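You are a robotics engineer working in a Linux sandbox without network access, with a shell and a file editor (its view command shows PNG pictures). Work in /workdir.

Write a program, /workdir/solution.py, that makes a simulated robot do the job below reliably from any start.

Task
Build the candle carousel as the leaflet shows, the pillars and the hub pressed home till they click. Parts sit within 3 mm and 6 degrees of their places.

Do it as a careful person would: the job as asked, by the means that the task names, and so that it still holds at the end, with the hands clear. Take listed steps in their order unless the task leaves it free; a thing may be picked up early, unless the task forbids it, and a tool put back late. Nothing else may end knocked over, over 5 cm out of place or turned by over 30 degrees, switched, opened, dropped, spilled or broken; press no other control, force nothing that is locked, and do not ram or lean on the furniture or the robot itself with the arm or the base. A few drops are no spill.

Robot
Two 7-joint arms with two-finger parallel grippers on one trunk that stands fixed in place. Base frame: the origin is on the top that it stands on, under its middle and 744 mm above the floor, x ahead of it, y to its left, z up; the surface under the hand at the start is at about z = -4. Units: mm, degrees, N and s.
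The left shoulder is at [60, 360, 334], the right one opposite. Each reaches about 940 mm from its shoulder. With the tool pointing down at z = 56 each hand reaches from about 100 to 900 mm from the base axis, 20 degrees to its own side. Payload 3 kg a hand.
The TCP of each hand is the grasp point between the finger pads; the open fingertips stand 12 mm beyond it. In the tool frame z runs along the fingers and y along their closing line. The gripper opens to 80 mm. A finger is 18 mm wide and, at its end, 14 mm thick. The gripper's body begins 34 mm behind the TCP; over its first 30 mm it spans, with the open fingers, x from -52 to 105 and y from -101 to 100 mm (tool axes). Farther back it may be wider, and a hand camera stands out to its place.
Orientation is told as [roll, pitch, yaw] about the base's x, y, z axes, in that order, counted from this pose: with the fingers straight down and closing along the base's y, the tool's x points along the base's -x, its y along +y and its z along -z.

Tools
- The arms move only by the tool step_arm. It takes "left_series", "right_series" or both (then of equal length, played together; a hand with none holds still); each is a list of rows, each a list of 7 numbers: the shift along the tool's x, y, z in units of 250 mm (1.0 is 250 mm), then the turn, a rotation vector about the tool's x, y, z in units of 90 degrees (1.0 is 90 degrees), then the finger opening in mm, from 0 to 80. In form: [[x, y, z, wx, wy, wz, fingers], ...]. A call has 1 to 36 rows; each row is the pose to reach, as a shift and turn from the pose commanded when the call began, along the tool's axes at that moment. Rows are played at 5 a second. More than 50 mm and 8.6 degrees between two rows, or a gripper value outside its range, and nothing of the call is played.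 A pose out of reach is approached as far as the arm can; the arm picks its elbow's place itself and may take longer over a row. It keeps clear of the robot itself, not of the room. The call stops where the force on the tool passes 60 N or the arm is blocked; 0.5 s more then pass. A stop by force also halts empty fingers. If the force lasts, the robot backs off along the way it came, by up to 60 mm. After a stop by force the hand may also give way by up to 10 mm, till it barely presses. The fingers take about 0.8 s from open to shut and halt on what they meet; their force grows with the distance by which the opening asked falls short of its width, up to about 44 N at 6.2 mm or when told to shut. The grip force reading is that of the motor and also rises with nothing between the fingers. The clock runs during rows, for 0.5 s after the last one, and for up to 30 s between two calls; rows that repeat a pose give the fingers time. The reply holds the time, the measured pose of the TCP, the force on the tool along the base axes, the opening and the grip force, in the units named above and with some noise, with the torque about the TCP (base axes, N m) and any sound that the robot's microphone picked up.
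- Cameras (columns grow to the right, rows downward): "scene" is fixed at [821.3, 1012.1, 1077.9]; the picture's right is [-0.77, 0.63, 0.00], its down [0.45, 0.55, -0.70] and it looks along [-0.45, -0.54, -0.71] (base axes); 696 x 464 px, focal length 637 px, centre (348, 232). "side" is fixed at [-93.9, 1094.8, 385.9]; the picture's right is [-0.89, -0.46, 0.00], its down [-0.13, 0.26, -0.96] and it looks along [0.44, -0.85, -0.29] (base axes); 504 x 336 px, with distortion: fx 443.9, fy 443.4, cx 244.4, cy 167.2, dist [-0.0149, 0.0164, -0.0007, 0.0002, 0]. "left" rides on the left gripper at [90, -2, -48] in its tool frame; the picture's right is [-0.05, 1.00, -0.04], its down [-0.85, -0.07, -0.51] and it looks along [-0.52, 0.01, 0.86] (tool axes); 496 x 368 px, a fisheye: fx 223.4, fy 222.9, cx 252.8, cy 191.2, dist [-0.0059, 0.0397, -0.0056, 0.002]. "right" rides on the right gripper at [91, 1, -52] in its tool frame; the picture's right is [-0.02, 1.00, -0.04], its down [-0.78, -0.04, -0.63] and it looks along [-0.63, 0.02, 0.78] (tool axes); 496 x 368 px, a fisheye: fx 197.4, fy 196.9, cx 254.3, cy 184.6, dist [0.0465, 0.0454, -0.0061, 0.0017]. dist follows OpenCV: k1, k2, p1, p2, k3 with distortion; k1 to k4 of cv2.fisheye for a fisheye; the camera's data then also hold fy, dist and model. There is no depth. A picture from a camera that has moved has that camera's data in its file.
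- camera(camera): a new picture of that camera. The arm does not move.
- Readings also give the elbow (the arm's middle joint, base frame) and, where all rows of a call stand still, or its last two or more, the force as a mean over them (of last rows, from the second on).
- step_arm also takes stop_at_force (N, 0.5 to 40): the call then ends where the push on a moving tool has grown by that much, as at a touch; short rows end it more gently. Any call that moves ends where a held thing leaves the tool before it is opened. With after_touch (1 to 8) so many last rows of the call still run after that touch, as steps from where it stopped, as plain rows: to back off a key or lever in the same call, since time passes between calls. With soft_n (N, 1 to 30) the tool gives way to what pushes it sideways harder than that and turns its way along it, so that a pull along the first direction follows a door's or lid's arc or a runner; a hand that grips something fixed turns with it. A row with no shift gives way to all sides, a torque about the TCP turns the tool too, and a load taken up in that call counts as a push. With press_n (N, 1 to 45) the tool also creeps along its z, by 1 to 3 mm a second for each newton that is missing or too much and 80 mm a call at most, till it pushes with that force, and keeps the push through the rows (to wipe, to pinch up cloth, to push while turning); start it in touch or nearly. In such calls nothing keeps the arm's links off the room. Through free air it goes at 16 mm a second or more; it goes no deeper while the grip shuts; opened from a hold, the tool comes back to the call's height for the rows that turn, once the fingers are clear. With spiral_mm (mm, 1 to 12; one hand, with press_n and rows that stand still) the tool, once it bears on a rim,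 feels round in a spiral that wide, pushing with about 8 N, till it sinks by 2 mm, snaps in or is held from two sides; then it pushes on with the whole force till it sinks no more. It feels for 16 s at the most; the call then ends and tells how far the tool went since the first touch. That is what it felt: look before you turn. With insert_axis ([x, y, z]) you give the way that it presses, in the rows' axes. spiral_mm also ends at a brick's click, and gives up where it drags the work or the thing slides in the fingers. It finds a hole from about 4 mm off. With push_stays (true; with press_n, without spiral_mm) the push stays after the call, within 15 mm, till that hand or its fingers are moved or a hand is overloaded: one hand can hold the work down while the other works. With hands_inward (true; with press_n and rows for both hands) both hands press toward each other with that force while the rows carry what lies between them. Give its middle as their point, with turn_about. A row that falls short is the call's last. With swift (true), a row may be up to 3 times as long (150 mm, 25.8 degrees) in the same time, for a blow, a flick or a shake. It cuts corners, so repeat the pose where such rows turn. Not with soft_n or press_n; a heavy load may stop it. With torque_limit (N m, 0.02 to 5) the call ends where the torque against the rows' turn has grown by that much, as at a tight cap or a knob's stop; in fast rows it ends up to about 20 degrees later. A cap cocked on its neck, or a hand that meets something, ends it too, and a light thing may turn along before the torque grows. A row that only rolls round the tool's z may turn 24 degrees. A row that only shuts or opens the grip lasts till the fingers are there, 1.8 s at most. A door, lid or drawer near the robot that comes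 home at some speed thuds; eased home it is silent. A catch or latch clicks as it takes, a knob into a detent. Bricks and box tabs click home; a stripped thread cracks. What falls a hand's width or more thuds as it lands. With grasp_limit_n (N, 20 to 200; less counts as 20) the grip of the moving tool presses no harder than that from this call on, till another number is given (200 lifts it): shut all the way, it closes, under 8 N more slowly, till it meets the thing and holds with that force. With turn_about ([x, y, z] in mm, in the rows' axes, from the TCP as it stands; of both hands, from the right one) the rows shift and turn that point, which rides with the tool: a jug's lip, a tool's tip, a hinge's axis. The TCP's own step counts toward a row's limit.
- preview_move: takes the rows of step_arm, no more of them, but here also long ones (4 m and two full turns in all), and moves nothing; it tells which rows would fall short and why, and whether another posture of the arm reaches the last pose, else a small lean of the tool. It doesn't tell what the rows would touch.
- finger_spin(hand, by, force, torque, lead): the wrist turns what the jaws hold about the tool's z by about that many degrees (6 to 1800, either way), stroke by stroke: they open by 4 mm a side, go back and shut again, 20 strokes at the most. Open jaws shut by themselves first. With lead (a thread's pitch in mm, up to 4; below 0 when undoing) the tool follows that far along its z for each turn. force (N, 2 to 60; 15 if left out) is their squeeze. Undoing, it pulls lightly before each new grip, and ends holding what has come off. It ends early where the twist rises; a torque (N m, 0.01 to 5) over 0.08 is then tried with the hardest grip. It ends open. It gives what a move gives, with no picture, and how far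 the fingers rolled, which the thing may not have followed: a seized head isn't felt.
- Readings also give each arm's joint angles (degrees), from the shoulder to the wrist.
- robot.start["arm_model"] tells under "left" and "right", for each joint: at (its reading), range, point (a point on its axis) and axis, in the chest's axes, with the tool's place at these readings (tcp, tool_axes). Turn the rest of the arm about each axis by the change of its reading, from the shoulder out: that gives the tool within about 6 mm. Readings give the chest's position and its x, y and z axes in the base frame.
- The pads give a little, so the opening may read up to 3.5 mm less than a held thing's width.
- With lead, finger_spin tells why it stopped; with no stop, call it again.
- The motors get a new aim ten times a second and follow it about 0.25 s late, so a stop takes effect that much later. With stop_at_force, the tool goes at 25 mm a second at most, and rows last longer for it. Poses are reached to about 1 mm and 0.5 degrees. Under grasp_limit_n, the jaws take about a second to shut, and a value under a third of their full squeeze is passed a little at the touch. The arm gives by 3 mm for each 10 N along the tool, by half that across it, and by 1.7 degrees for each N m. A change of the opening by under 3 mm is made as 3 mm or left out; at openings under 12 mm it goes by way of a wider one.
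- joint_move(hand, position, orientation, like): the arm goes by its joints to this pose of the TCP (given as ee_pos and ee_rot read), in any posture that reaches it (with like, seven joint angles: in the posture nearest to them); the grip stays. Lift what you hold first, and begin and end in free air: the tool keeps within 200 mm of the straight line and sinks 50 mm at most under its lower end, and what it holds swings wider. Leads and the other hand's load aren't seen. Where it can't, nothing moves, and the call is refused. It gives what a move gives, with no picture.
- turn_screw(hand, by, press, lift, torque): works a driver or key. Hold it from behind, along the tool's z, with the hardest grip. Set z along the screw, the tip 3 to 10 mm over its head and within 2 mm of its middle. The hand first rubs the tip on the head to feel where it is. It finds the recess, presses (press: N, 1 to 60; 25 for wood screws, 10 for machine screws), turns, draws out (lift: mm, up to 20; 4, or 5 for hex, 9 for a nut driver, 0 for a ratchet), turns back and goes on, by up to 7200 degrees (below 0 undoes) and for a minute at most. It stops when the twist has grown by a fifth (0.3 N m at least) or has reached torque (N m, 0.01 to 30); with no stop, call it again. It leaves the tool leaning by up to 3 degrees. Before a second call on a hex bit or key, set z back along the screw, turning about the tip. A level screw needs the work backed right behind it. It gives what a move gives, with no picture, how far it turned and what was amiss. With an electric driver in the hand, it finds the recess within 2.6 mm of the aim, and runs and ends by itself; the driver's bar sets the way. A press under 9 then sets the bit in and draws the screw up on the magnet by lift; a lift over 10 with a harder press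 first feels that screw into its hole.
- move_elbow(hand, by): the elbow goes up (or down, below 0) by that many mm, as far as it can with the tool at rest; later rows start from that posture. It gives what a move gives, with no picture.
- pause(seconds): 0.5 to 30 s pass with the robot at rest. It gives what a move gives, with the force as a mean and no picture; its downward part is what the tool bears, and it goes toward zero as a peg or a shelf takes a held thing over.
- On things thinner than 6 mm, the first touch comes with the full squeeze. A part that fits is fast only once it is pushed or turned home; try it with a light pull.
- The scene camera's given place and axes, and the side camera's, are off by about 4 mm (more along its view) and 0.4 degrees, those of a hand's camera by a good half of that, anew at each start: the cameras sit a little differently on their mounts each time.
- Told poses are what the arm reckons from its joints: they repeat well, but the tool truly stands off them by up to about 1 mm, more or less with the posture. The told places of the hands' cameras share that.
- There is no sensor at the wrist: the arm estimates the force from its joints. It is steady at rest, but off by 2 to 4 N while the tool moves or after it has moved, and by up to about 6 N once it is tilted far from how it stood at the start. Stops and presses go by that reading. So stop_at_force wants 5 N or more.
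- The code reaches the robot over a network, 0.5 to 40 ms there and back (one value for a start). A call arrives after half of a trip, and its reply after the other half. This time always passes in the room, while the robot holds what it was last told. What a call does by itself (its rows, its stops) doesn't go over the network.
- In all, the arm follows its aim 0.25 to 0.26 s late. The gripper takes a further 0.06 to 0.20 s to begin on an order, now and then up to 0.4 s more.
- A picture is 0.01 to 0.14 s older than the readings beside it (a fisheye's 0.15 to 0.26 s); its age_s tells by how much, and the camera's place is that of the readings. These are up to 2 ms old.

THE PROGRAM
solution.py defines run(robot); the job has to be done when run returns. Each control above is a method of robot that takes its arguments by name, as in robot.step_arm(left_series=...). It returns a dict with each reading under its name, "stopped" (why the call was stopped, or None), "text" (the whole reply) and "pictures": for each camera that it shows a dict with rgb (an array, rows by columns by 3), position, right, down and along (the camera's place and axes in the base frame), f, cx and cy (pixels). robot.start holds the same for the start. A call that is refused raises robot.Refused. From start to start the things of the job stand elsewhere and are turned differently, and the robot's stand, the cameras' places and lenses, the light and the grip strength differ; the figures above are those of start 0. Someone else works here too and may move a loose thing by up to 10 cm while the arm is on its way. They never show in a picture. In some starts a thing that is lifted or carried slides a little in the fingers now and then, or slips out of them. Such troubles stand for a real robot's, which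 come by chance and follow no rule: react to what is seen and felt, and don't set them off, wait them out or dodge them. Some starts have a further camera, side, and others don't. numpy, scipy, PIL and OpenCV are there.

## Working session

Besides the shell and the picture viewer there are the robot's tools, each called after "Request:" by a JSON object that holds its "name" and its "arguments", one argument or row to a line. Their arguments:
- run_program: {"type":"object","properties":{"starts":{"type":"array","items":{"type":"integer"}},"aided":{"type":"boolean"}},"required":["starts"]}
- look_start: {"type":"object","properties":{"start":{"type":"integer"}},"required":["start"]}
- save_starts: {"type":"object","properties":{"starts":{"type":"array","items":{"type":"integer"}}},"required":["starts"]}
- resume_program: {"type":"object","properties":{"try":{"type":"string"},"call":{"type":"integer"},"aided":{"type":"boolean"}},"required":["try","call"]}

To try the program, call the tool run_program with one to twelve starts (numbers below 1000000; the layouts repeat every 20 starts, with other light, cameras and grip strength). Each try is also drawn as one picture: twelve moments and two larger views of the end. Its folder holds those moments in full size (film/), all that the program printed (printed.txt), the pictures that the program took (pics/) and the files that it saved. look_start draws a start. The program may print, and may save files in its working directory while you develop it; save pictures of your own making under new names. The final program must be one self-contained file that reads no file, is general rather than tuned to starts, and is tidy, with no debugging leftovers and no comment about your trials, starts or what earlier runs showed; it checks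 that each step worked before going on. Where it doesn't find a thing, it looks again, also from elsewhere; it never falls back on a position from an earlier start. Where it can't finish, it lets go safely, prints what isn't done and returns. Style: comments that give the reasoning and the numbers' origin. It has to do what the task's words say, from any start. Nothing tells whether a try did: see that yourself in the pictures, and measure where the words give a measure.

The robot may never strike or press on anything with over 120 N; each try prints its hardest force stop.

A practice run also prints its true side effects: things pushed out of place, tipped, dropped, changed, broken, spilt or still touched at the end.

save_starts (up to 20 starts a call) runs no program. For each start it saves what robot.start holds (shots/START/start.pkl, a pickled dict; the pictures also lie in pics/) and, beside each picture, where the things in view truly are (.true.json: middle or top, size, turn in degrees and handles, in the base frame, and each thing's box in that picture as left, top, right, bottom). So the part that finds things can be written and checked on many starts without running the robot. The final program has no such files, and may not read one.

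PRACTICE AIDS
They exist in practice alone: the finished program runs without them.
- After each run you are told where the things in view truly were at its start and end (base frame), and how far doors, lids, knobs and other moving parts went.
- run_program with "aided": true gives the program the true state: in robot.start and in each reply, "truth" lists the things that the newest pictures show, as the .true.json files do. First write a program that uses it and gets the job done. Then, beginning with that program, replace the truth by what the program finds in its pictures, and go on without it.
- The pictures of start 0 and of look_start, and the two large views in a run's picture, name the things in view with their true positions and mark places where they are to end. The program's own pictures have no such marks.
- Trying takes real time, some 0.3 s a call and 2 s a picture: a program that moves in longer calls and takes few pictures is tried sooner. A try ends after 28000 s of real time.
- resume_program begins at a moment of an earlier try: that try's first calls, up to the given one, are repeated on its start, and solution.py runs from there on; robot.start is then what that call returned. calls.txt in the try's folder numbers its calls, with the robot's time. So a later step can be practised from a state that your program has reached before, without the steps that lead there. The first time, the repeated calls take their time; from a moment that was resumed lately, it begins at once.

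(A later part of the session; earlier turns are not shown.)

Request:
{"name": "run_program", "arguments": {
  "starts": [7,13,14,21,22,23,24,25,26,27,28,29],
  "aided": true
}}

```text
start 7: the program ran to its end; ended at 713 s after 630 calls; force stops 0; side effects: none; picture: runs/036_start7/film.png
truly, at the start (base frame, mm): carousel base middle [397.0, -70.0, 21.0], turned -80.0 degrees; spindle middle [419.0, 125.0, 105.0], turned -101.0 degrees; carousel disc middle [225.0, 180.0, 20.0], turned -114.0 degrees; fir tree middle [287.0, 284.0, 33.0], turned 80.0 degrees; toadstool middle [203.0, 252.0, 26.0], turned -99.0 degrees; wooden bell middle [236.0, 333.0, 27.0], turned 6.0 degrees; three-armed crown middle [398.0, -365.0, 25.0], turned 114.0 degrees; vane middle [224.0, -525.0, 27.0], turned -97.0 degrees; vane middle [271.0, -531.0, 27.0], turned -97.0 degrees; vane middle [318.0, -537.0, 27.0], turned -97.0 degrees; vane middle [364.0, -542.0, 27.0], turned -97.0 degrees; vane middle [411.0, -548.0, 27.0], turned -97.0 degrees; vane middle [458.0, -554.0, 27.0], turned -97.0 degrees; small red candle middle [353.0, 275.0, 38.0], turned 106.0 degrees; small red candle middle [345.0, 230.0, 38.0], turned -170.0 degrees; small red candle middle [336.0, 186.0, 38.0], turned 95.0 degrees
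truly, at the end (base frame, mm): carousel base middle [397.0, -70.0, 21.0], turned -80.0 degrees; spindle middle [398.0, -67.0, 121.0], turned -125.0 degrees; carousel disc middle [369.0, -133.0, 53.0], turned -136.0 degrees; fir tree middle [287.0, 284.0, 33.0], turned 80.0 degrees; toadstool middle [202.0, 252.0, 26.0], turned -99.0 degrees; wooden bell middle [236.0, 333.0, 27.0], turned 6.0 degrees; three-armed crown middle [398.0, -365.0, 25.0], turned 114.0 degrees; vane middle [224.0, -525.0, 27.0], turned -97.0 degrees; vane middle [271.0, -531.0, 27.0], turned -97.0 degrees; vane middle [318.0, -537.0, 27.0], turned -97.0 degrees; vane middle [364.0, -542.0, 27.0], turned -97.0 degrees; vane middle [411.0, -548.0, 27.0], turned -97.0 degrees; vane middle [458.0, -554.0, 27.0], turned -97.0 degrees; small red candle middle [353.0, 275.0, 38.0], turned 106.0 degrees; small red candle middle [345.0, 230.0, 38.0], turned -170.0 degrees; small red candle middle [336.0, 186.0, 38.0], turned 95.0 degrees

start 13: the program ran to its end; ended at 1164 s after 1012 calls; force stops 0; side effects: none; picture: runs/036_start13/film.png
truly, at the start (base frame, mm): carousel base middle [367.0, -132.0, 19.0], turned -113.0 degrees; spindle middle [423.0, 56.0, 104.0], turned -78.0 degrees; carousel disc middle [235.0, 46.0, 18.0], turned 117.0 degrees; fir tree middle [173.0, 127.0, 31.0], turned 102.0 degrees; toadstool middle [209.0, 152.0, 24.0], turned 52.0 degrees; wooden bell middle [175.0, 182.0, 25.0], turned 57.0 degrees; three-armed crown middle [446.0, -398.0, 23.0], turned -78.0 degrees; vane middle [293.0, -557.0, 25.0], turned -78.0 degrees; vane middle [340.0, -548.0, 25.0], turned -78.0 degrees; vane middle [387.0, -538.0, 25.0], turned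 -78.0 degrees; vane middle [434.0, -528.0, 25.0], turned -78.0 degrees; vane middle [480.0, -519.0, 25.0], turned -78.0 degrees; vane middle [527.0, -509.0, 25.0], turned -78.0 degrees; small red candle middle [307.0, 174.0, 36.0], turned -61.0 degrees; small red candle middle [293.0, 135.0, 36.0], turned -26.0 degrees; small red candle middle [300.0, 96.0, 36.0], turned 157.0 degrees
truly, at the end (base frame, mm): carousel base middle [370.0, -130.0, 19.0], turned -109.0 degrees; spindle middle [370.0, -129.0, 120.0], turned -96.0 degrees; carousel disc middle [370.0, -129.0, 62.0], turned 127.0 degrees; fir tree middle [397.0, -109.0, 81.0], turned -143.0 degrees; toadstool middle [339.0, -116.0, 75.0], turned 141.0 degrees; wooden bell middle [374.0, -162.0, 76.0], turned 84.0 degrees; three-armed crown middle [387.0, -135.0, 188.0], turned -19.0 degrees; vane middle [431.0, -117.0, 245.0], turned 11.0 degrees; vane middle [351.0, -187.0, 246.0], turned -109.0 degrees; vane middle [330.0, -82.0, 246.0], turned 131.0 degrees; vane middle [411.0, -175.0, 246.0], turned -49.0 degrees; vane middle [310.0, -141.0, 246.0], turned -169.0 degrees; vane middle [391.0, -70.0, 245.0], turned 71.0 degrees; small red candle middle [383.0, -204.0, 52.0], turned 87.0 degrees; small red candle middle [298.0, -104.0, 52.0], turned -179.0 degrees; small red candle middle [427.0, -80.0, 52.0], turned 89.0 degrees

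start 14: the program ran to its end; ended at 1137 s after 953 calls; force stops 0; side effects: none; picture: runs/036_start14/film.png
truly, at the start (base frame, mm): carousel base middle [349.0, -38.0, 13.0], turned -86.0 degrees; spindle middle [510.0, 226.0, 96.0], turned -77.0 degrees; carousel disc middle [294.0, 220.0, 12.0], turned -123.0 degrees; fir tree middle [285.0, 343.0, 25.0], turned 160.0 degrees; toadstool middle [242.0, 274.0, 19.0], turned -125.0 degrees; wooden bell middle [226.0, 366.0, 19.0], turned -66.0 degrees; three-armed crown middle [426.0, -322.0, 15.0], turned -19.0 degrees; vane middle [246.0, -479.0, 19.0], turned -88.0 degrees; vane middle [293.0, -478.0, 19.0], turned -88.0 degrees; vane middle [339.0, -477.0, 19.0], turned -88.0 degrees; vane middle [386.0, -475.0, 19.0], turned -88.0 degrees; vane middle [433.0, -474.0, 19.0], turned -88.0 degrees; vane middle [479.0, -473.0, 19.0], turned -88.0 degrees; small red candle middle [390.0, 337.0, 30.0], turned 175.0 degrees; small red candle middle [400.0, 294.0, 30.0], turned 170.0 degrees; small red candle middle [410.0, 250.0, 30.0], turned 176.0 degrees
truly, at the end (base frame, mm): carousel base middle [271.0, -43.0, 13.0], turned -83.0 degrees; spindle middle [271.0, -42.0, 112.0], turned -123.0 degrees; carousel disc middle [271.0, -42.0, 56.0], turned -82.0 degrees; fir tree middle [239.0, -47.0, 75.0], turned 30.0 degrees; toadstool middle [291.0, -68.0, 68.0], turned -86.0 degrees; wooden bell middle [284.0, -12.0, 69.0], turned -17.0 degrees; three-armed crown middle [288.0, -40.0, 179.0], turned 7.0 degrees; vane middle [224.0, -78.0, 235.0], turned -142.0 degrees; vane middle [280.0, -101.0, 235.0], turned -82.0 degrees; vane middle [216.0, -19.0, 235.0], turned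 158.0 degrees; vane middle [319.0, -4.0, 234.0], turned 38.0 degrees; vane middle [328.0, -64.0, 234.0], turned -22.0 degrees; vane middle [263.0, 18.0, 234.0], turned 98.0 degrees; small red candle middle [299.0, 26.0, 46.0], turned -20.0 degrees; small red candle middle [197.0, -53.0, 46.0], turned 116.0 degrees; small red candle middle [317.0, -102.0, 46.0], turned -143.0 degrees

start 21: the program ran to its end; ended at 1474 s after 1192 calls; force stops 1, the hardest at 60 N; side effects: cc tray right was pushed out of place; picture: runs/036_start21/film.png
truly, at the start (base frame, mm): carousel base middle [349.0, 31.0, 19.0], turned -66.0 degrees; spindle middle [457.0, 291.0, 104.0], turned -97.0 degrees; carousel disc middle [264.0, 338.0, 18.0], turned 39.0 degrees; fir tree middle [228.0, 449.0, 31.0], turned 107.0 degrees; toadstool middle [274.0, 480.0, 24.0], turned 171.0 degrees; wooden bell middle [250.0, 515.0, 25.0], turned -97.0 degrees; three-armed crown middle [386.0, -227.0, 23.0], turned -99.0 degrees; vane middle [189.0, -323.0, 25.0], turned -99.0 degrees; vane middle [236.0, -330.0, 25.0], turned -99.0 degrees; vane middle [283.0, -337.0, 25.0], turned -99.0 degrees; vane middle [330.0, -344.0, 25.0], turned -99.0 degrees; vane middle [377.0, -351.0, 25.0], turned -99.0 degrees; vane middle [424.0, -359.0, 25.0], turned -99.0 degrees; small red candle middle [380.0, 440.0, 36.0], turned -65.0 degrees; small red candle middle [349.0, 406.0, 36.0], turned -52.0 degrees; small red candle middle [357.0, 325.0, 36.0], turned 5.0 degrees
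truly, at the end (base frame, mm): carousel base middle [252.0, 147.0, 30.0], turned 32.0 degrees; spindle middle [163.0, 133.0, 67.0], turned -168.0 degrees; carousel disc middle [218.0, 123.0, 72.0], turned -103.0 degrees; fir tree middle [190.0, 87.0, 25.0], turned -46.0 degrees; toadstool middle [49.0, 49.0, 9.0], turned 94.0 degrees; wooden bell middle [192.0, 135.0, 31.0], turned -26.0 degrees; three-armed crown middle [128.0, 121.0, 61.0], turned -101.0 degrees; vane middle [383.0, -435.0, 25.0], turned -84.0 degrees; vane middle [19.0, 104.0, 85.0], turned -105.0 degrees; vane middle [29.0, 101.0, 29.0], turned -98.0 degrees; vane middle [37.0, 209.0, 86.0], turned 83.0 degrees; vane middle [26.0, 157.0, 117.0], turned 173.0 degrees; vane middle [47.0, 209.0, 30.0], turned 78.0 degrees; small red candle middle [173.0, 144.0, 55.0], turned -40.0 degrees; small red candle middle [288.0, 79.0, 62.0], turned -85.0 degrees; small red candle middle [283.0, 211.0, 73.0], turned 53.0 degrees

start 22: the program ran to its end; ended at 1127 s after 970 calls; force stops 0; side effects: none; picture: runs/036_start22/film.png
truly, at the start (base frame, mm): carousel base middle [368.0, 30.0, 20.0], turned -81.0 degrees; spindle middle [478.0, 236.0, 106.0], turned -87.0 degrees; carousel disc middle [292.0, 244.0, 19.0], turned -8.0 degrees; fir tree middle [250.0, 397.0, 33.0], turned -27.0 degrees; toadstool middle [241.0, 318.0, 26.0], turned 119.0 degrees; wooden bell middle [299.0, 367.0, 27.0], turned 170.0 degrees; three-armed crown middle [471.0, -229.0, 25.0], turned -90.0 degrees; vane middle [290.0, -355.0, 27.0], turned -90.0 degrees; vane middle [338.0, -355.0, 27.0], turned -90.0 degrees; vane middle [386.0, -354.0, 27.0], turned -90.0 degrees;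 vane middle [433.0, -354.0, 27.0], turned -90.0 degrees; vane middle [481.0, -354.0, 27.0], turned -90.0 degrees; vane middle [529.0, -353.0, 27.0], turned -90.0 degrees; small red candle middle [384.0, 371.0, 38.0], turned -171.0 degrees; small red candle middle [361.0, 337.0, 38.0], turned 164.0 degrees; small red candle middle [388.0, 279.0, 38.0], turned 102.0 degrees
truly, at the end (base frame, mm): carousel base middle [367.0, 30.0, 20.0], turned -81.0 degrees; spindle middle [367.0, 29.0, 122.0], turned -117.0 degrees; carousel disc middle [367.0, 29.0, 64.0], turned 158.0 degrees; fir tree middle [379.0, 60.0, 83.0], turned -1.0 degrees; toadstool middle [334.0, 25.0, 76.0], turned 36.0 degrees; wooden bell middle [388.0, 3.0, 77.0], turned 71.0 degrees; three-armed crown middle [385.0, 32.0, 190.0], turned 9.0 degrees; vane middle [415.0, 67.0, 247.0], turned 39.0 degrees; vane middle [309.0, 50.0, 247.0], turned 159.0 degrees; vane middle [319.0, -11.0, 247.0], turned -141.0 degrees; vane middle [425.0, 6.0, 247.0], turned -21.0 degrees; vane middle [377.0, -33.0, 246.0], turned -81.0 degrees; vane middle [357.0, 89.0, 247.0], turned 99.0 degrees; small red candle middle [292.0, 17.0, 54.0], turned -102.0 degrees; small red candle middle [394.0, 100.0, 54.0], turned -67.0 degrees; small red candle middle [416.0, -29.0, 54.0], turned 53.0 degrees

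start 23: the program ran to its end; ended at 1025 s after 892 calls; force stops 0; side effects: none; picture: runs/036_start23/film.png
truly, at the start (base frame, mm): carousel base middle [327.0, 5.0, 16.0], turned -105.0 degrees; spindle middle [485.0, 197.0, 99.0], turned -85.0 degrees; carousel disc middle [288.0, 190.0, 15.0], turned 21.0 degrees; fir tree middle [264.0, 276.0, 28.0], turned 85.0 degrees; toadstool middle [217.0, 385.0, 21.0], turned 19.0 degrees; wooden bell middle [308.0, 334.0, 22.0], turned -125.0 degrees; three-armed crown middle [436.0, -254.0, 20.0], turned -15.0 degrees; vane middle [260.0, -456.0, 22.0], turned -81.0 degrees; vane middle [307.0, -449.0, 22.0], turned -81.0 degrees; vane middle [353.0, -442.0, 22.0], turned -81.0 degrees; vane middle [399.0, -435.0, 22.0], turned -81.0 degrees; vane middle [445.0, -428.0, 22.0], turned -81.0 degrees; vane middle [491.0, -421.0, 22.0], turned -81.0 degrees; small red candle middle [381.0, 325.0, 33.0], turned -85.0 degrees; small red candle middle [385.0, 280.0, 33.0], turned 59.0 degrees; small red candle middle [389.0, 236.0, 33.0], turned 96.0 degrees
truly, at the end (base frame, mm): carousel base middle [326.0, 5.0, 16.0], turned -104.0 degrees; spindle middle [326.0, 4.0, 115.0], turned -109.0 degrees; carousel disc middle [326.0, 5.0, 59.0], turned 18.0 degrees; fir tree middle [336.0, -26.0, 77.0], turned -18.0 degrees; toadstool middle [348.0, 30.0, 71.0], turned 50.0 degrees; wooden bell middle [294.0, 12.0, 72.0], turned 119.0 degrees; three-armed crown middle [343.0, 0.0, 182.0], turned -14.0 degrees; vane middle [315.0, -55.0, 238.0], turned -102.0 degrees; vane middle [372.0, -36.0, 237.0], turned -42.0 degrees; vane middle [282.0, 44.0, 238.0], turned 138.0 degrees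; vane middle [339.0, 63.0, 238.0], turned 78.0 degrees; vane middle [269.0, -15.0, 238.0], turned -162.0 degrees; vane middle [384.0, 23.0, 237.0], turned 18.0 degrees; small red candle middle [254.0, 24.0, 49.0], turned -173.0 degrees; small red candle middle [378.0, 58.0, 49.0], turned 174.0 degrees; small red candle middle [347.0, -67.0, 49.0], turned 72.0 degrees

start 24: the program ran to its end; ended at 1072 s after 932 calls; force stops 0; side effects: none; picture: runs/036_start24/film.png
truly, at the start (base frame, mm): carousel base middle [349.0, -104.0, 18.0], turned -54.0 degrees; spindle middle [510.0, 121.0, 102.0], turned -94.0 degrees; carousel disc middle [329.0, 153.0, 18.0], turned -173.0 degrees; fir tree middle [362.0, 276.0, 31.0], turned 59.0 degrees; toadstool middle [314.0, 224.0, 24.0], turned -159.0 degrees; wooden bell middle [303.0, 300.0, 25.0], turned 143.0 degrees; three-armed crown middle [437.0, -325.0, 19.0], turned 143.0 degrees; vane middle [219.0, -476.0, 25.0], turned -105.0 degrees; vane middle [264.0, -488.0, 25.0], turned -105.0 degrees; vane middle [309.0, -500.0, 25.0], turned -105.0 degrees; vane middle [354.0, -512.0, 25.0], turned -105.0 degrees; vane middle [399.0, -524.0, 25.0], turned -105.0 degrees; vane middle [444.0, -537.0, 25.0], turned -105.0 degrees; small red candle middle [428.0, 260.0, 36.0], turned -94.0 degrees; small red candle middle [425.0, 215.0, 36.0], turned 123.0 degrees; small red candle middle [437.0, 147.0, 36.0], turned 17.0 degrees
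truly, at the end (base frame, mm): carousel base middle [349.0, -104.0, 18.0], turned -53.0 degrees; spindle middle [349.0, -104.0, 118.0], turned -119.0 degrees; carousel disc middle [348.0, -104.0, 61.0], turned 64.0 degrees; fir tree middle [378.0, -119.0, 80.0], turned -147.0 degrees; toadstool middle [347.0, -71.0, 73.0], turned 152.0 degrees; wooden bell middle [321.0, -122.0, 75.0], turned -55.0 degrees; three-armed crown middle [350.0, -121.0, 184.0], turned -83.0 degrees; vane middle [384.0, -151.0, 241.0], turned -54.0 degrees; vane middle [324.0, -158.0, 241.0], turned -114.0 degrees; vane middle [288.0, -109.0, 240.0], turned -174.0 degrees; vane middle [312.0, -54.0, 240.0], turned 126.0 degrees; vane middle [408.0, -96.0, 240.0], turned 6.0 degrees; vane middle [372.0, -47.0, 240.0], turned 66.0 degrees; small red candle middle [289.0, -149.0, 52.0], turned -81.0 degrees; small red candle middle [340.0, -30.0, 52.0], turned -9.0 degrees; small red candle middle [417.0, -134.0, 52.0], turned 89.0 degrees

start 25: the program ran to its end; ended at 130 s after 84 calls; force stops 0; side effects: none; picture: runs/036_start25/film.png
truly, at the start (base frame, mm): carousel base middle [355.0, -36.0, 16.0], turned -109.0 degrees; spindle middle [470.0, 148.0, 101.0], turned -96.0 degrees; carousel disc middle [282.0, 203.0, 15.0], turned 4.0 degrees; fir tree middle [327.0, 305.0, 28.0], turned 1.0 degrees; toadstool middle [251.0, 288.0, 22.0], turned -153.0 degrees; wooden bell middle [244.0, 371.0, 23.0], turned -140.0 degrees; three-armed crown middle [403.0, -296.0, 20.0], turned -96.0 degrees; vane middle [199.0, -390.0, 23.0], turned -103.0 degrees; vane middle [245.0, -401.0, 23.0], turned -103.0 degrees; vane middle [291.0, -411.0, 23.0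], turned -103.0 degrees; vane middle [337.0, -422.0, 23.0], turned -103.0 degrees; vane middle [383.0, -433.0, 23.0], turned -103.0 degrees; vane middle [428.0, -444.0, 23.0], turned -103.0 degrees; small red candle middle [395.0, 294.0, 34.0], turned 71.0 degrees; small red candle middle [390.0, 249.0, 34.0], turned 83.0 degrees; small red candle middle [374.0, 177.0, 34.0], turned 5.0 degrees
truly, at the end (base frame, mm): carousel base middle [355.0, -36.0, 16.0], turned -109.0 degrees; spindle middle [470.0, 148.0, 101.0], turned -96.0 degrees; carousel disc middle [282.0, 203.0, 15.0], turned 4.0 degrees; fir tree middle [327.0, 305.0, 28.0], turned 1.0 degrees; toadstool middle [251.0, 288.0, 22.0], turned -153.0 degrees; wooden bell middle [244.0, 371.0, 23.0], turned -140.0 degrees; three-armed crown middle [403.0, -296.0, 20.0], turned -96.0 degrees; vane middle [199.0, -390.0, 23.0], turned -103.0 degrees; vane middle [245.0, -401.0, 23.0], turned -103.0 degrees; vane middle [291.0, -411.0, 23.0], turned -103.0 degrees; vane middle [337.0, -422.0, 23.0], turned -103.0 degrees; vane middle [383.0, -433.0, 23.0], turned -103.0 degrees; vane middle [428.0, -444.0, 23.0], turned -103.0 degrees; small red candle middle [395.0, 294.0, 34.0], turned 71.0 degrees; small red candle middle [390.0, 249.0, 34.0], turned 83.0 degrees; small red candle middle [374.0, 177.0, 34.0], turned 5.0 degrees

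start 26: the program ran to its end; ended at 1063 s after 928 calls; force stops 0; side effects: none; picture: runs/036_start26/film.png
truly, at the start (base frame, mm): carousel base middle [302.0, 40.0, 18.0], turned -74.0 degrees; spindle middle [467.0, 223.0, 104.0], turned -90.0 degrees; carousel disc middle [261.0, 242.0, 17.0], turned 22.0 degrees; fir tree middle [307.0, 369.0, 31.0], turned -128.0 degrees; toadstool middle [247.0, 323.0, 24.0], turned -1.0 degrees; wooden bell middle [223.0, 421.0, 25.0], turned 6.0 degrees; three-armed crown middle [354.0, -256.0, 22.0], turned -67.0 degrees; vane middle [248.0, -459.0, 25.0], turned -69.0 degrees; vane middle [293.0, -441.0, 24.0], turned -69.0 degrees; vane middle [337.0, -424.0, 25.0], turned -69.0 degrees; vane middle [382.0, -406.0, 25.0], turned -69.0 degrees; vane middle [427.0, -389.0, 25.0], turned -69.0 degrees; vane middle [472.0, -372.0, 25.0], turned -69.0 degrees; small red candle middle [346.0, 367.0, 36.0], turned -148.0 degrees; small red candle middle [372.0, 314.0, 36.0], turned -140.0 degrees; small red candle middle [372.0, 268.0, 36.0], turned 19.0 degrees
truly, at the end (base frame, mm): carousel base middle [302.0, 40.0, 18.0], turned -74.0 degrees; spindle middle [302.0, 40.0, 121.0], turned -130.0 degrees; carousel disc middle [302.0, 40.0, 62.0], turned 42.0 degrees; fir tree middle [324.0, 16.0, 82.0], turned -133.0 degrees; toadstool middle [312.0, 73.0, 75.0], turned 25.0 degrees; wooden bell middle [268.0, 34.0, 76.0], turned -137.0 degrees; three-armed crown middle [298.0, 23.0, 189.0], turned -104.0 degrees; vane middle [258.0, -2.0, 247.0], turned -136.0 degrees; vane middle [319.0, -19.0, 247.0], turned -76.0 degrees; vane middle [243.0, 58.0, 247.0], turned 165.0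 degrees; vane middle [347.0, 85.0, 246.0], turned 45.0 degrees; vane middle [287.0, 102.0, 246.0], turned 105.0 degrees; vane middle [363.0, 25.0, 247.0], turned -16.0 degrees; small red candle middle [321.0, 114.0, 52.0], turned -84.0 degrees; small red candle middle [228.0, 19.0, 52.0], turned -173.0 degrees; small red candle middle [357.0, -14.0, 52.0], turned 71.0 degrees

start 27: the program ran to its end; ended at 1257 s after 1061 calls; force stops 0; side effects: none; picture: runs/036_start27/film.png
truly, at the start (base frame, mm): carousel base middle [397.0, -70.0, 21.0], turned -80.0 degrees; spindle middle [419.0, 125.0, 105.0], turned -101.0 degrees; carousel disc middle [225.0, 180.0, 20.0], turned -114.0 degrees; fir tree middle [287.0, 284.0, 33.0], turned 80.0 degrees; toadstool middle [203.0, 252.0, 26.0], turned -99.0 degrees; wooden bell middle [236.0, 333.0, 27.0], turned 6.0 degrees; three-armed crown middle [398.0, -365.0, 25.0], turned 114.0 degrees; vane middle [224.0, -525.0, 27.0], turned -97.0 degrees; vane middle [271.0, -531.0, 27.0], turned -97.0 degrees; vane middle [318.0, -537.0, 27.0], turned -97.0 degrees; vane middle [364.0, -542.0, 27.0], turned -97.0 degrees; vane middle [411.0, -548.0, 27.0], turned -97.0 degrees; vane middle [458.0, -554.0, 27.0], turned -97.0 degrees; small red candle middle [353.0, 275.0, 38.0], turned 106.0 degrees; small red candle middle [345.0, 230.0, 38.0], turned -170.0 degrees; small red candle middle [336.0, 186.0, 38.0], turned 95.0 degrees
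truly, at the end (base frame, mm): carousel base middle [396.0, -71.0, 21.0], turned -81.0 degrees; spindle middle [397.0, -70.0, 121.0], turned -120.0 degrees; carousel disc middle [396.0, -70.0, 64.0], turned 43.0 degrees; fir tree middle [419.0, -94.0, 83.0], turned 46.0 degrees; toadstool middle [406.0, -38.0, 76.0], turned -44.0 degrees; wooden bell middle [365.0, -77.0, 77.0], turned -169.0 degrees; three-armed crown middle [390.0, -87.0, 188.0], turned -111.0 degrees; vane middle [352.0, -110.0, 245.0], turned -138.0 degrees; vane middle [410.0, -129.0, 245.0], turned -78.0 degrees; vane middle [340.0, -51.0, 245.0], turned 162.0 degrees; vane middle [443.0, -29.0, 245.0], turned 42.0 degrees; vane middle [456.0, -89.0, 245.0], turned -18.0 degrees; vane middle [385.0, -10.0, 245.0], turned 102.0 degrees; small red candle middle [444.0, -129.0, 54.0], turned -159.0 degrees; small red candle middle [424.0, 0.0, 54.0], turned -161.0 degrees; pillar middle [353.0, -16.0, 107.0], turned 179.0 degrees

start 28: the program ran to its end; ended at 1160 s after 968 calls; force stops 0; side effects: none; picture: runs/036_start28/film.png
truly, at the start (base frame, mm): carousel base middle [394.0, -54.0, 16.0], turned -122.0 degrees; spindle middle [473.0, 208.0, 105.0], turned -91.0 degrees; carousel disc middle [278.0, 226.0, 15.0], turned -2.0 degrees; fir tree middle [278.0, 390.0, 29.0], turned -32.0 degrees; toadstool middle [248.0, 428.0, 22.0], turned -21.0 degrees; wooden bell middle [220.0, 338.0, 23.0], turned -2.0 degrees; three-armed crown middle [423.0, -290.0, 20.0], turned 86.0 degrees; vane middle [227.0, -424.0, 23.0], turned -92.0 degrees; vane middle [276.0, -426.0, 23.0], turned -92.0 degrees; vane middle [326.0, -428.0, 23.0], turned -92.0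 degrees; vane middle [375.0, -430.0, 23.0], turned -92.0 degrees; vane middle [425.0, -432.0, 23.0], turned -92.0 degrees; vane middle [474.0, -435.0, 23.0], turned -92.0 degrees; small red candle middle [361.0, 364.0, 35.0], turned 73.0 degrees; small red candle middle [362.0, 306.0, 35.0], turned -15.0 degrees; small red candle middle [383.0, 260.0, 35.0], turned 161.0 degrees
truly, at the end (base frame, mm): carousel base middle [394.0, -53.0, 16.0], turned -122.0 degrees; spindle middle [395.0, -53.0, 122.0], turned -118.0 degrees; carousel disc middle [394.0, -53.0, 62.0], turned 126.0 degrees; fir tree middle [422.0, -33.0, 82.0], turned -50.0 degrees; toadstool middle [363.0, -39.0, 75.0], turned 3.0 degrees; wooden bell middle [398.0, -87.0, 76.0], turned -89.0 degrees; three-armed crown middle [410.0, -63.0, 192.0], turned -32.0 degrees; vane middle [423.0, -111.0, 251.0], turned -65.0 degrees; vane middle [368.0, 5.0, 252.0], turned 115.0 degrees; vane middle [332.0, -48.0, 252.0], turned 176.0 degrees; vane middle [460.0, -58.0, 251.0], turned -4.0 degrees; vane middle [359.0, -105.0, 252.0], turned -125.0 degrees; vane middle [432.0, 0.0, 251.0], turned 55.0 degrees; small red candle middle [326.0, -11.0, 52.0], turned -77.0 degrees; small red candle middle [464.0, -16.0, 52.0], turned 1.0 degrees; small red candle middle [391.0, -132.0, 52.0], turned 56.0 degrees

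start 29: the program ran to its end; ended at 1039 s after 907 calls; force stops 0; side effects: none; picture: runs/036_start29/film.png
truly, at the start (base frame, mm): carousel base middle [339.0, -43.0, 13.0], turned -60.0 degrees; spindle middle [474.0, 172.0, 95.0], turned -91.0 degrees; carousel disc middle [284.0, 208.0, 12.0], turned -82.0 degrees; fir tree middle [271.0, 367.0, 25.0], turned -176.0 degrees; toadstool middle [321.0, 306.0, 18.0], turned -83.0 degrees; wooden bell middle [256.0, 294.0, 19.0], turned -165.0 degrees; three-armed crown middle [420.0, -312.0, 18.0], turned -16.0 degrees; vane middle [262.0, -435.0, 19.0], turned -97.0 degrees; vane middle [308.0, -440.0, 19.0], turned -97.0 degrees; vane middle [354.0, -446.0, 19.0], turned -97.0 degrees; vane middle [400.0, -451.0, 19.0], turned -97.0 degrees; vane middle [446.0, -457.0, 19.0], turned -97.0 degrees; vane middle [492.0, -463.0, 19.0], turned -97.0 degrees; small red candle middle [386.0, 309.0, 30.0], turned 173.0 degrees; small red candle middle [385.0, 265.0, 30.0], turned 119.0 degrees; small red candle middle [404.0, 217.0, 30.0], turned -32.0 degrees
truly, at the end (base frame, mm): carousel base middle [338.0, -43.0, 13.0], turned -60.0 degrees; spindle middle [338.0, -43.0, 111.0], turned -129.0 degrees; carousel disc middle [338.0, -43.0, 55.0], turned -180.0 degrees; fir tree middle [338.0, -10.0, 74.0], turned -122.0 degrees; toadstool middle [311.0, -59.0, 67.0], turned -136.0 degrees; wooden bell middle [367.0, -59.0, 68.0], turned -148.0 degrees; three-armed crown middle [354.0, -34.0, 177.0], turned 30.0 degrees; vane middle [279.0, -40.0, 233.0], turned 178.0 degrees; vane middle [367.0, -95.0, 233.0], turned -62.0 degrees; vane middle [399.0, -44.0, 232.0],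 turned -2.0 degrees; vane middle [311.0, 11.0, 232.0], turned 118.0 degrees; vane middle [371.0, 9.0, 232.0], turned 58.0 degrees; vane middle [308.0, -93.0, 233.0], turned -122.0 degrees; small red candle middle [338.0, 31.0, 46.0], turned 58.0 degrees; small red candle middle [274.0, -81.0, 46.0], turned 100.0 degrees; small red candle middle [403.0, -80.0, 46.0], turned 46.0 degrees
```

```bash
cd /workdir && dev/sum.sh 036 9 170; cat /tmp/k2.txt
```

```text
== 036_start7
[164 226s] !! disc: a close look calls for another plan
[176 244s] !! disc: it was put down, as this grip leads nowhere
[203 274s] !! disc: a close look calls for another plan
[214 290s] !! disc: it was put down, as this grip leads nowhere
[242 319s] !! disc: a close look calls for another plan
[253 335s] !! disc: it was put down, as this grip leads nowhere
[281 364s] !! disc: a close look calls for another plan
[327 411s] !! disc: it found no way in
[415 497s] !! disc: it was put down, as this grip leads nowhere
== 036_start13
[226 305s] !! the bell is not where it was
[233 314s] !! toadstool: something was moved
[236 320s] !! the pillar is not where it was
[244 332s] !! toadstool: something was moved
[248 339s] !! toadstool: a close look calls for another plan
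[622 731s] !! crown: it found no way in
[812 934s] !! vane: the hub does not show where it should be
[1012 1164s] !! The carousel is built.
[1012 1164s] RETURNED
== 036_start14
[32 59s] !! the base is not where it was
[100 155s] !! side spindle agr 0.88 n 227 tcp [-0.3 0.1 2.6] rot [0.1 0.5 0. ] foot [ 1.4 -0.2 2.6] w 5.5 | true mid-mine [ 0.7 -1.8 0.3] foot 59.0 tilt 2 yaw -123.0
[227 318s] !! side toadstool agr 0.82 n 117 tcp [-0.1 -1. -0.2] rot [0.1 0.2 0.1] foot [ 0. -1.1 -0.1] w 24.6 | true mid-mine [-0.2 0.6 0.4] foot 80.0 tilt 0 yaw -87.0
[865 1026s] !! side vane agr 0.90 n 205 tcp [0.2 0.1 2.7] rot [ 0.3 -3.3 -0.3] foot [-1.7 -0. 1.7] w 9.8 | true mid-mine [ 0.3 0.1 -0.6] foot 253.0 tilt 4 yaw -82.0
[953 1137s] !! The carousel is built.
[953 1137s] RETURNED
== 036_start21
[914 1082s] >> joint_move None ['heard: thud, thud, thud']
[921 1093s] !! side vane agr 0.71 n 225 tcp [-1. 0.3 1.1] rot [ 1.1 -3.9 0.2] foot [-3.4 -0.4 1.8] w 10.3 | true mid-mine [-1.8 -2.1 0.8] foot 270.0 tilt 4 yaw 53.0
[929 1101s] !! vane: the base does not show where it should be
[987 1178s] !! vane: the vane slid in the fingers
[995 1192s] !! side vane agr 0.75 n 164 tcp [ 1.5 -0.1 -0.6] rot [-1.6 -4.2 7.2] foot [-1.3 1.8 -0.1] w 12.4 | true mid-mine [-1.4 -0.7 -0.3] foot 294.0 tilt 11 yaw -9.0
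[996 1195s] !! vane: the vane slid in the fingers
[1004 1207s] !! side vane agr 0.78 n 171 tcp [-0.6 0.3 0.7] rot [ 2.7 -2.2 -6.9] foot [-2. -2.2 1. ] w 10.3 | true mid-mine [-1.4 -0.3 -0.1] foot 300.0 tilt 16 yaw 5.0
[1100 1327s] !! vane: the base was not found again
[1192 1474s] !! Not done: the base was not found again; the fingers touched something on their way down; not mounted: vane
== 036_start22
[279 371s] !! check toadstool agr 0.64 n 53 in seat [-0.2 0.1 -0. ] lean 0.3 yaw 90.0 | true mid-mine [ 0.6 0.4 -1.5] foot 52.0 tilt 2 yaw 37.0
[970 1127s] !! The carousel is built.
[970 1127s] RETURNED
== 036_start23
[892 1025s] !! The carousel is built.
[892 1025s] RETURNED
== 036_start24
[932 1072s] !! The carousel is built.
[932 1072s] RETURNED
== 036_start25
[84 130s] !! Not done: only 0 of 1 were found: toadstool; not mounted: spindle, disc, toadstool, bell, tree, candle, candle, candle, pillar, pillar, pillar, crown, hub, v
[84 130s] RETURNED
== 036_start26
[257 346s] !! side bell agr 0.86 n 68 tcp [-3. 0.2 1.7] rot [-0. 1.7 -0. ] foot [-2.1 0.2 2.4] w 17.1 | true mid-mine [ 0.3 0.2 -0.2] foot 66.0 tilt 3 yaw -137.0
[928 1063s] !! The carousel is built.
[928 1063s] RETURNED
== 036_start27
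[268 359s] !! check toadstool agr 0.63 n 46 in seat [-0.2 0. -0. ] lean 0.4 yaw -18.0 | true mid-mine [ 0.2 -0.1 -0.5] foot 52.0 tilt 2 yaw -48.0
[281 382s] !! the pillar is not where it was
[290 393s] !! bell: something was moved
[320 436s] !! side bell agr 0.79 n 62 tcp [ 0. -0.1 -0.1] rot [ 0.2 -0.6 0.2] foot [-0.3 -0.3 -0.3] w 17.2 | true mid-mine [0.2 0.3 0.2] foot 71.0 tilt 3 yaw -171.0
[581 717s] !! pillar: the fingers touched something on their way down
[636 789s] !! side pillar agr 0.88 n 260 tcp [-1.1 -0.4 -1.2] rot [0. 0.1 0. ] foot [-0.7 -0.5 -1.2] w 16.0 
[684 840s] !! side crown agr 0.73 n 461 tcp [-0.4 -0.6 0.7] rot [-0.1 -0. 0. ] foot [-0.4 -0.5 0.7] w 24.6 | true mid-mine [ 0.5 0. -0.6] foot 247.0 tilt 0 yaw -111.0
[1061 1257s] !! The carousel is built.
[1061 1257s] RETURNED
== 036_start28
[253 342s] !! side bell agr 0.79 n 63 tcp [0.3 0. 0.3] rot [ 0.1 -2.9 0.1] foot [-1.1 -0.1 -1.1] w 18.0 | true mid-mine [ 0.7 0.1 -1.2] foot 68.0 tilt 4 yaw -88.0
[390 489s] !! candle: the candle slid in the fingers
[400 508s] !! side candle agr 0.85 n 65 tcp [-0.3 -0. 13.3] rot [-0.1 -2.2 -0. ] foot [-2.3 0.1 12.5] w 12.5 | true mid-mine [ 2. -1. -4.3] foot 10.0 tilt 0 yaw 76.0
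[433 543s] !! side candle agr 0.80 n 46 tcp [-1.7 -0. 0.5] rot [ 0.1 -2.2 0. ] foot [-4.1 -0.2 -0.4] w 12.5 | true mid-mine [ 0.2 0.4 -3.5] foot 15.0 tilt 4 yaw -77.0
[656 788s] !! side hub agr 0.78 n 562 tcp [ 0.2 -0. -0.2] rot [-0.1 -1. 0.3] foot [-0.3 -0.1 -0.6] w 56.5 
[968 1160s] !! The carousel is built.
[968 1160s] RETURNED
== 036_start29
[907 1040s] !! The carousel is built.
[907 1040s] RETURNED
ok 1
71 FAILED 7s 16 ['disc: the left arm stopped: out of reach'] (69, 'place disc')
```

```bash
cd /workdir && dev/pp.sh 036_start21 860 921 190 | tail -14; python3 dev/calls.py 036_start21 right 896 916 | cut -c1-170; python3 - <<'E'
import pickle
L=pickle.load(open('/workdir/runs/036_start21/log.pkl','rb'))
for n in range(910,916):
    if L[n][0]=='joint_move': print(n,L[n][1],L[n][2]['clock']-L[n-1][2]['clock'],L[n][2]['text'][:300])
E
```

```text
[893 1051s] sight hub agr 0.63 n 2698 d [ 0. -0. 0.] rot [-0. -0. -0.] in seat [-0.1 0.3 0.6] lean 0.7 yaw -120.2 
[895 1058s] feel miss [-0.1 0.2 0.8] dF [-1. -0.4 1.9]
[899 1061s] sight crown agr 0.96 n 96 d [-0.2 -0.4 -0.2] rot [-0.1 0.6 0.2] in seat [ 0.3 -0.5 0.1] lean 1.1 yaw 120.4 |  [18.5 24.6 -0.6] foot 178.0 tilt 0 yaw 23.0
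[899 1061s] sight hub agr 0.62 n 1126 d [-0.4 -0.5 -0.4] rot [ 0. -0.1 -0.1] in seat [0.4 0.5 0.5] lean 1.0 yaw -120.6 
[899 1061s] check vane agr 0.92 n 184 in seat [-0. -0.1 -0.2] lean 1.9 yaw 0.1 |  [ 0.1 0.2 -0.8] foot 226.0 tilt 2 yaw 173.0
[899 1061s] PICK vane right [ 379. -408. 43.] yaw -83 tilt 12 cost 0.6 q [ -3. -2. -6. 166. 28. 23. 48.] cpu 120
[905 1070s] sight vane agr 0.79 n 154 d [-1.7 -0.2 -0. ] rot [ 0.9 -1.1 -0.5] |  [-0.1 0.9 -1.2] foot 7.0 tilt 2 yaw -84.0
[907 1073s] feel miss [-0.4 -0.8 0.5] dF [ 3.2 -0.9 0.4]
[909 1074s] sight vane agr 0.68 n 335 d [ 0.4 -0.8 -0.9] rot [-0.2 -0.8 -0. ] |  [-0.3 1.7 -0.4] foot 7.0 tilt 2 yaw -84.0
[912 1077s] width 10.3 exp 11.4
[912 1077s] PLACE vane right [371. 62. 262.] yaw 53 tilt 10 cost 16.1 q [ 54. 3. 0. 117. -0. 70. 1.] cpu 121
[914 1082s] >> joint_move None ['heard: thud, thud, thud']
[921 1093s] !! side vane agr 0.71 n 225 tcp [-1. 0.3 1.1] rot [ 1.1 -3.9 0.2] foot [-3.4 -0.4 1.8] w 10.3 |  [-1.8 -2.1 0.8] foot 270.0 tilt 4 yaw 53.0
 
896 step_ 312.0 37.8 261.5 F -0.5 0.7 0.8 w 19.3 q 58 -8 -1 139 0 49 64 [0.0, 0.0, 0.0]
897 step_ 311.7 37.8 306.8 F -0.4 -1.5 0.9 w 19.3 q 58 -12 0 136 0 56 64 [0.1, 0.2, -45.0]
898 pause 311.7 37.8 306.4 F -0.4 -1.6 1.1 w 19.3 q 58 -12 0 136 0 56 64 
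900 step_ 311.7 37.8 306.4 F -0.4 -1.6 1.1 w 28.3 q 58 -12 0 136 0 56 64 [0.0, 0.0, 0.0]
901 step_ 312.2 36.8 386.9 F -2.0 0.6 -0.4 w 28.3 q 57 -16 1 128 0 68 64 [-0.1, 0.3, -80.1]
902 joint 378.7 -408.2 133.4 F -1.8 1.9 1.3 w 28.3 q -4 -12 -7 167 18 31 56 
903 step_ 378.8 -407.8 93.0 F 0.6 0.2 1.6 w 28.3 q -1 -2 -8 166 28 24 48 [-8.2, 0.7, 39.6]
904 pause 378.7 -407.9 92.7 F 0.2 0.8 1.5 w 28.3 q -1 -2 -8 166 28 23 48 
906 step_ 376.7 -408.4 77.4 F -3.7 1.9 1.0 w 28.3 q 0 1 -7 165 38 20 40 [-3.6, -2.1, 14.8]
907 step_ 376.1 -409.8 43.2 F -0.5 1.0 1.4 w 28.3 q -1 10 -4 162 53 16 28 [-8.0, -0.5, 33.8]
908 pause 376.0 -409.7 43.3 F -0.5 1.1 1.4 w 28.3 q -1 10 -4 162 53 16 28 
910 step_ 376.5 -409.7 41.4 F -0.6 -0.1 0.7 w 28.3 q -1 11 -3 162 53 16 27 [-0.4, 0.4, 1.4]
911 step_ 376.5 -409.5 41.6 F 0.1 1.1 1.2 w 10.3 q -1 11 -3 162 54 15 27 [0.0, 0.0, 0.0]
912 step_ 375.6 -410.4 71.2 F -2.5 0.8 -4.8 w 10.3 q 0 3 -7 165 42 19 37 [5.1, -0.2, -29.6]
913 step_ 377.4 -410.6 150.7 F -1.0 0.6 -2.3 w 10.3 q -6 -16 -7 168 18 33 56 [16.9, 0.6, -78.2]
914 joint 371.2 62.6 385.0 F 0.3 0.2 -1.4 w 10.3 q 47 0 7 109 -1 80 1  heard: thud, thud, thud
915 step_ 369.0 59.9 304.7 F -0.8 -1.1 -0.5 w 10.3 q 46 3 7 117 0 71 0 [-11.3, 1.0, 79.5]
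916 pause 369.0 59.9 304.5 F -0.8 -1.1 -0.6 w 10.3 q 46 3 7 117 0 71 0 
914 {'hand': 'right', 'position': [371.0198163039258, 61.18033476347546, 384.68701246256137], 'orientation': [-0.19211706253335026, 9.955172777263098, 53.04274691908318], 'like': [53.60224997475569, 0.013048839038432902, 0.0023264808436618267, 108.8772938153729, -0.10000443429821715, 81.07030782019834, 0.5686116512135939]} 2.5 clock: 1081.7
left_ee_pos: [240.1, 690.0, 470.2]
left_ee_rot: [0.1, -0.2, 60.0]
left_wrist_force: [0.7, 0.6, -0.1]
left_ft_torque: [-0.12, 0.16, 0.05]
left_gripper_width: 69.5
left_gripper_force: 0.0
left_joint angles: [-60.3, -33.2, -0.8, 130.5, -0.5, 82.5, -0.9]
left_elbow: [7.0, 269.9, 644.1]
rig
```

```bash
cd /workdir/dev && cat > t39.py <<'E'
from snapl import load
G,b=load('036_start21',912); globals().update({k:v for k,v in G.items() if k!='print'})
a=b.arm; balls=a.surroundings()
seats=next(filter(None,map(b.open_seats,STEPS))); m=b.plan([a],[a.held],seats)
up,first,last,down=a.route(a.joints,m.place.posture); print(first,last)
for f,l in ((first,last),(vec(-6,-16,-7,168,18,33,56),vec(47,0,7,109,-1,80,1))):
    print([(a.chain.forward(f+s*(l-f))[0][:3,3].round().astype(int).tolist(),round(a.room(a.chain.forward(f+s*(l-f))[0],balls))) for s in np.linspace(0.2,0.9,8)])
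E
OMP_NUM_THREADS=1 python3 t39.py; sed -n 912,916p ../runs/036_start21/calls.txt | cut -c1-200; ls ../runs/036_start21/film
```

```text
[ -3.07 -16.82 -10.09 167.95  16.49  33.04  56.9 ] [ 53.6    0.01   0.   108.88  -0.1   81.07   0.57]
[([435, -335, 192], 30), ([455, -290, 214], 30), ([467, -240, 236], 30), ([471, -188, 260], 30), ([467, -135, 284], 30), ([455, -82, 308], 28), ([434, -31, 333], 30), ([406, 17, 359], 30)]
[([434, -336, 188], 30), ([454, -290, 210], 30), ([467, -239, 233], 30), ([472, -187, 257], 30), ([468, -133, 281], 30), ([456, -79, 306], 26), ([435, -28, 332], 30), ([407, 20, 358], 30)]
912 1077.3 s step_arm
913 1079.2 s step_arm
914 1081.7 s joint_move
915 1083.8 s step_arm
916 1084.8 s pause
00_0s.png
01_61s.png
02_98s.png
03_156s.png
04_238s.png
05_365s.png
06_500s.png
07_682s.png
08_844s.png
09_1041s.png
10_1218s.png
11_1474s.png
```

```bash
cd /workdir && python3 - <<'E'
import pickle
L=pickle.load(open('/workdir/runs/036_start21/log.pkl','rb'))
for n in (899,909,917):
    print(n,L[n][0],[(t['name'][:12],[round(x) for x in t['centre']],t['tilt']) for t in L[n][2].get('truth',[])])
E
rm -f v/a.png; python3 dev/pics.py 036_start21:899,917
```

```text
899 camera [('carousel bas', [349, 33, 19], 0), ('spindle', [349, 33, 120], 0), ('carousel dis', [349, 33, 62], 0), ('fir tree', [352, 66, 81], 0), ('toadstool', [319, 18, 75], 0), ('wooden bell', [377, 14, 76], 0), ('three-armed ', [366, 40, 188], 0), ('vane', [379, -432, 25], 2), ('vane', [288, 40, 245], 2), ('vane', [325, 89, 245], 2), ('vane', [373, -24, 245], 2), ('vane', [312, -17, 245], 2), ('vane', [410, 25, 245], 2), ('small red ca', [358, 108, 53], 1), ('small red ca', [280, 2, 53], 1), ('small red ca', [411, -12, 52], 0)]
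909 camera [('carousel bas', [349, 33, 19], 0), ('spindle', [349, 33, 120], 0), ('carousel dis', [349, 33, 62], 0), ('fir tree', [352, 66, 81], 0), ('toadstool', [319, 18, 75], 0), ('wooden bell', [377, 14, 76], 0), ('three-armed ', [366, 40, 188], 0), ('vane', [379, -432, 25], 2), ('vane', [288, 40, 245], 2), ('vane', [325, 89, 245], 2), ('vane', [373, -24, 245], 2), ('vane', [312, -17, 245], 2), ('vane', [410, 25, 245], 2), ('small red ca', [358, 108, 53], 1), ('small red ca', [280, 2, 53], 1), ('small red ca', [411, -12, 52], 0)]
917 camera [('carousel bas', [252, 147, 30], 8), ('spindle', [163, 133, 67], 95), ('carousel dis', [217, 124, 72], 96), ('fir tree', [190, 87, 25], 109), ('toadstool', [49, 49, 9], 84), ('wooden bell', [192, 135, 31], 110), ('three-armed ', [128, 122, 61], 94), ('vane', [384, 79, 289], 4), ('vane', [19, 104, 85], 97), ('vane', [28, 101, 29], 95), ('vane', [36, 210, 86], 100), ('vane', [25, 158, 117], 98), ('vane', [46, 210, 30], 94), ('small red ca', [173, 144, 55], 6), ('small red ca', [288, 79, 62], 8), ('small red ca', [284, 210, 73], 8)]
```

View /workdir/v/a.png

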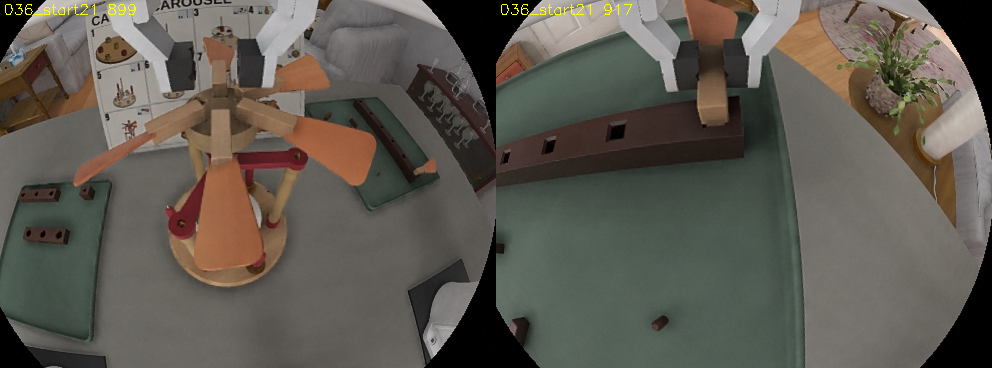

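```bash
cd /workdir && cat > dev/t40.py <<'E'
import pickle,glob,numpy as np,collections
R=[]
for d in sorted(glob.glob('/workdir/runs/036*')):
    L=pickle.load(open(d+'/log.pkl','rb')); p=L[0][2]
    for n,(nm,a,o) in enumerate(L):
        if not isinstance(o,dict) or 'left_ee_pos' not in o: continue
        if nm=='joint_move':
            h=a['hand']; q0,q1=np.array(p[h+'_joint angles']),np.array(o[h+'_joint angles'])
            R.append((d[-2:],n,o['clock']-p['clock'],q0,q1,np.array(a['like']),np.array(p[h+'_ee_pos']),np.array(o[h+'_ee_pos']),L[n-1][0],[l for l in o['text'].split('\n') if not l.startswith(('left_','right_','clock','chest'))]))
        p=o
pickle.dump(R,open('/tmp/jm.pkl','wb'))
print(collections.Counter(str(r[-1])[:150] for r in R).most_common(5))
B=collections.defaultdict(list)
for r in R: B[int(np.abs(r[4]-r[3]).max()//5*5)].append(round(r[2],1))
for k in sorted(B): print(k,len(B[k]),np.percentile(B[k],[0,25,50,75,100]))
E
python3 dev/t40.py
```

```text
[('[]', 1157), ("['the right upper arm leant on something, up to 5 N']", 4), ("['the right upper arm leant on something, up to 11 N']", 2), ("['stops so far: 1, the hardest at 60 N']", 2), ("['heard: thud, thud, thud']", 1)]
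0 3 [0.8 0.8 0.8 0.9 1. ]
5 1 [1. 1. 1. 1. 1.]
10 5 [1.  1.  1.1 1.4 1.5]
15 61 [1.1 1.4 1.5 2.  2.4]
20 72 [1.3   1.4   1.5   1.625 2.4  ]
25 35 [1.5  1.6  1.6  1.75 2.5 ]
30 28 [1.5   1.775 1.8   2.05  2.5  ]
35 57 [1.6 1.9 2.  2.6 5.9]
40 105 [1.7 1.9 2.2 2.8 5.1]
45 122 [1.8 2.  2.2 2.6 6.1]
50 121 [ 1.9  2.2  2.3  2.9 24.7]
55 149 [ 2.   2.2  2.4  2.6 27.1]
60 84 [ 2.1  2.3  2.5  2.7 25.3]
65 54 [2.2 2.5 2.7 2.9 5.7]
70 48 [2.3 2.5 2.8 3.1 3.6]
75 23 [2.5 2.6 2.7 3.  3.9]
80 22 [2.6 2.6 2.7 2.7 3.7]
85 85 [2.7 2.8 2.9 2.9 3.7]
90 10 [2.8 2.9 2.9 2.9 3.5]
95 11 [2.9 3.  3.  3.1 3.3]
100 17 [3.1 3.1 3.1 3.2 5. ]
105 11 [3.2 3.2 3.3 3.4 3.4]
110 7 [3.4  3.4  3.4  3.55 3.6 ]
115 6 [3.4   3.4   3.45  3.575 3.6  ]
120 3 [3.6  3.6  3.6  3.65 3.7 ]
125 8 [3.6 3.6 3.7 3.7 3.8]
135 5 [3.8 3.9 4.  4.  4. ]
140 5 [4.  4.  4.  4.1 4.1]
145 6 [4.1 4.2 4.2 4.2 4.2]
150 1 [4.2 4.2 4.2 4.2 4.2]
155 3 [4.3  4.35 4.4  4.4  4.4 ]
```

```bash
cd /workdir && python3 - <<'E'
import pickle,glob
for d in sorted(glob.glob('/workdir/runs/0[23]*')):
    try: L=pickle.load(open(d+'/log.pkl','rb'))
    except: continue
    for n,(nm,a,o) in enumerate(L):
        if isinstance(o,dict) and 'leant' in o.get('text',''):
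            l=[x for x in o['text'].split('\n') if 'leant' in x][0]; h='right' if 'right' in l else 'left'
            print(d[14:],n,nm,l[4:].replace('leant on something, up to',''),[round(x) for x in o.get(h+'_joint angles',[])])
E
cat > solution.py <<'E'
def run(robot):
    def show(tag):
        r=robot.camera(camera='scene'); print(tag,[(t['name'][:8],t['centre'],t['tilt']) for t in r['truth'][:2]])
    r=robot.joint_move(**{'hand': 'right', 'position': [371.0198163039258, 61.18033476347546, 384.68701246256137], 'orientation': [-0.19211706253335026, 9.955172777263098, 53.04274691908318], 'like': [53.60224997475569, 0.013048839038432902, 0.0023264808436618267, 108.8772938153729, -0.10000443429821715, 81.07030782019834, 0.5686116512135939]})
    print(r.get('heard'),r['clock'],r['right_joint angles']); show('after')
E
```

```text
021_start1 528 joint_move left upper arm  9 N [-1, -40, 0, 139, 0, 111, -1]
021_start10 825 joint_move right upper arm  9 N [22, -15, -2, 148, -5, 82, -10]
026_start13 139 step_arm right forearm  40 N [49, 49, 2, 95, -11, 106, -5]
026_start13 140 step_arm right forearm  40 N [49, 44, 2, 98, -11, 110, -6]
036_start21 987 joint_move right upper arm  11 N [-29, -31, 0, 146, -13, 91, -24]
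036_start21 988 pause right upper arm  6 N [-29, -31, 0, 146, -13, 91, -24]
036_start21 990 joint_move right upper arm  6 N [-29, -31, 0, 146, -13, 91, -24]
036_start21 991 joint_move right upper arm  5 N [-29, -31, 0, 146, -13, 91, -24]
036_start21 992 pause right upper arm  5 N [-29, -31, 0, 146, -13, 91, -24]
036_start21 994 joint_move right upper arm  5 N [-29, -31, 0, 146, -13, 91, -24]
036_start21 995 joint_move right upper arm  5 N [-29, -31, 0, 146, -13, 91, -24]
036_start21 996 joint_move right upper arm  5 N [15, -24, 1, 141, -6, 76, 16]
036_start21 1061 joint_move right upper arm  7 N [-28, -31, 0, 146, -13, 90, -25]
036_start21 1062 pause right upper arm  6 N [-28, -31, 0, 146, -13, 90, -25]
036_start21 1064 joint_move right upper arm  11 N [-1, -39, 0, 152, -1, 97, -1]
```

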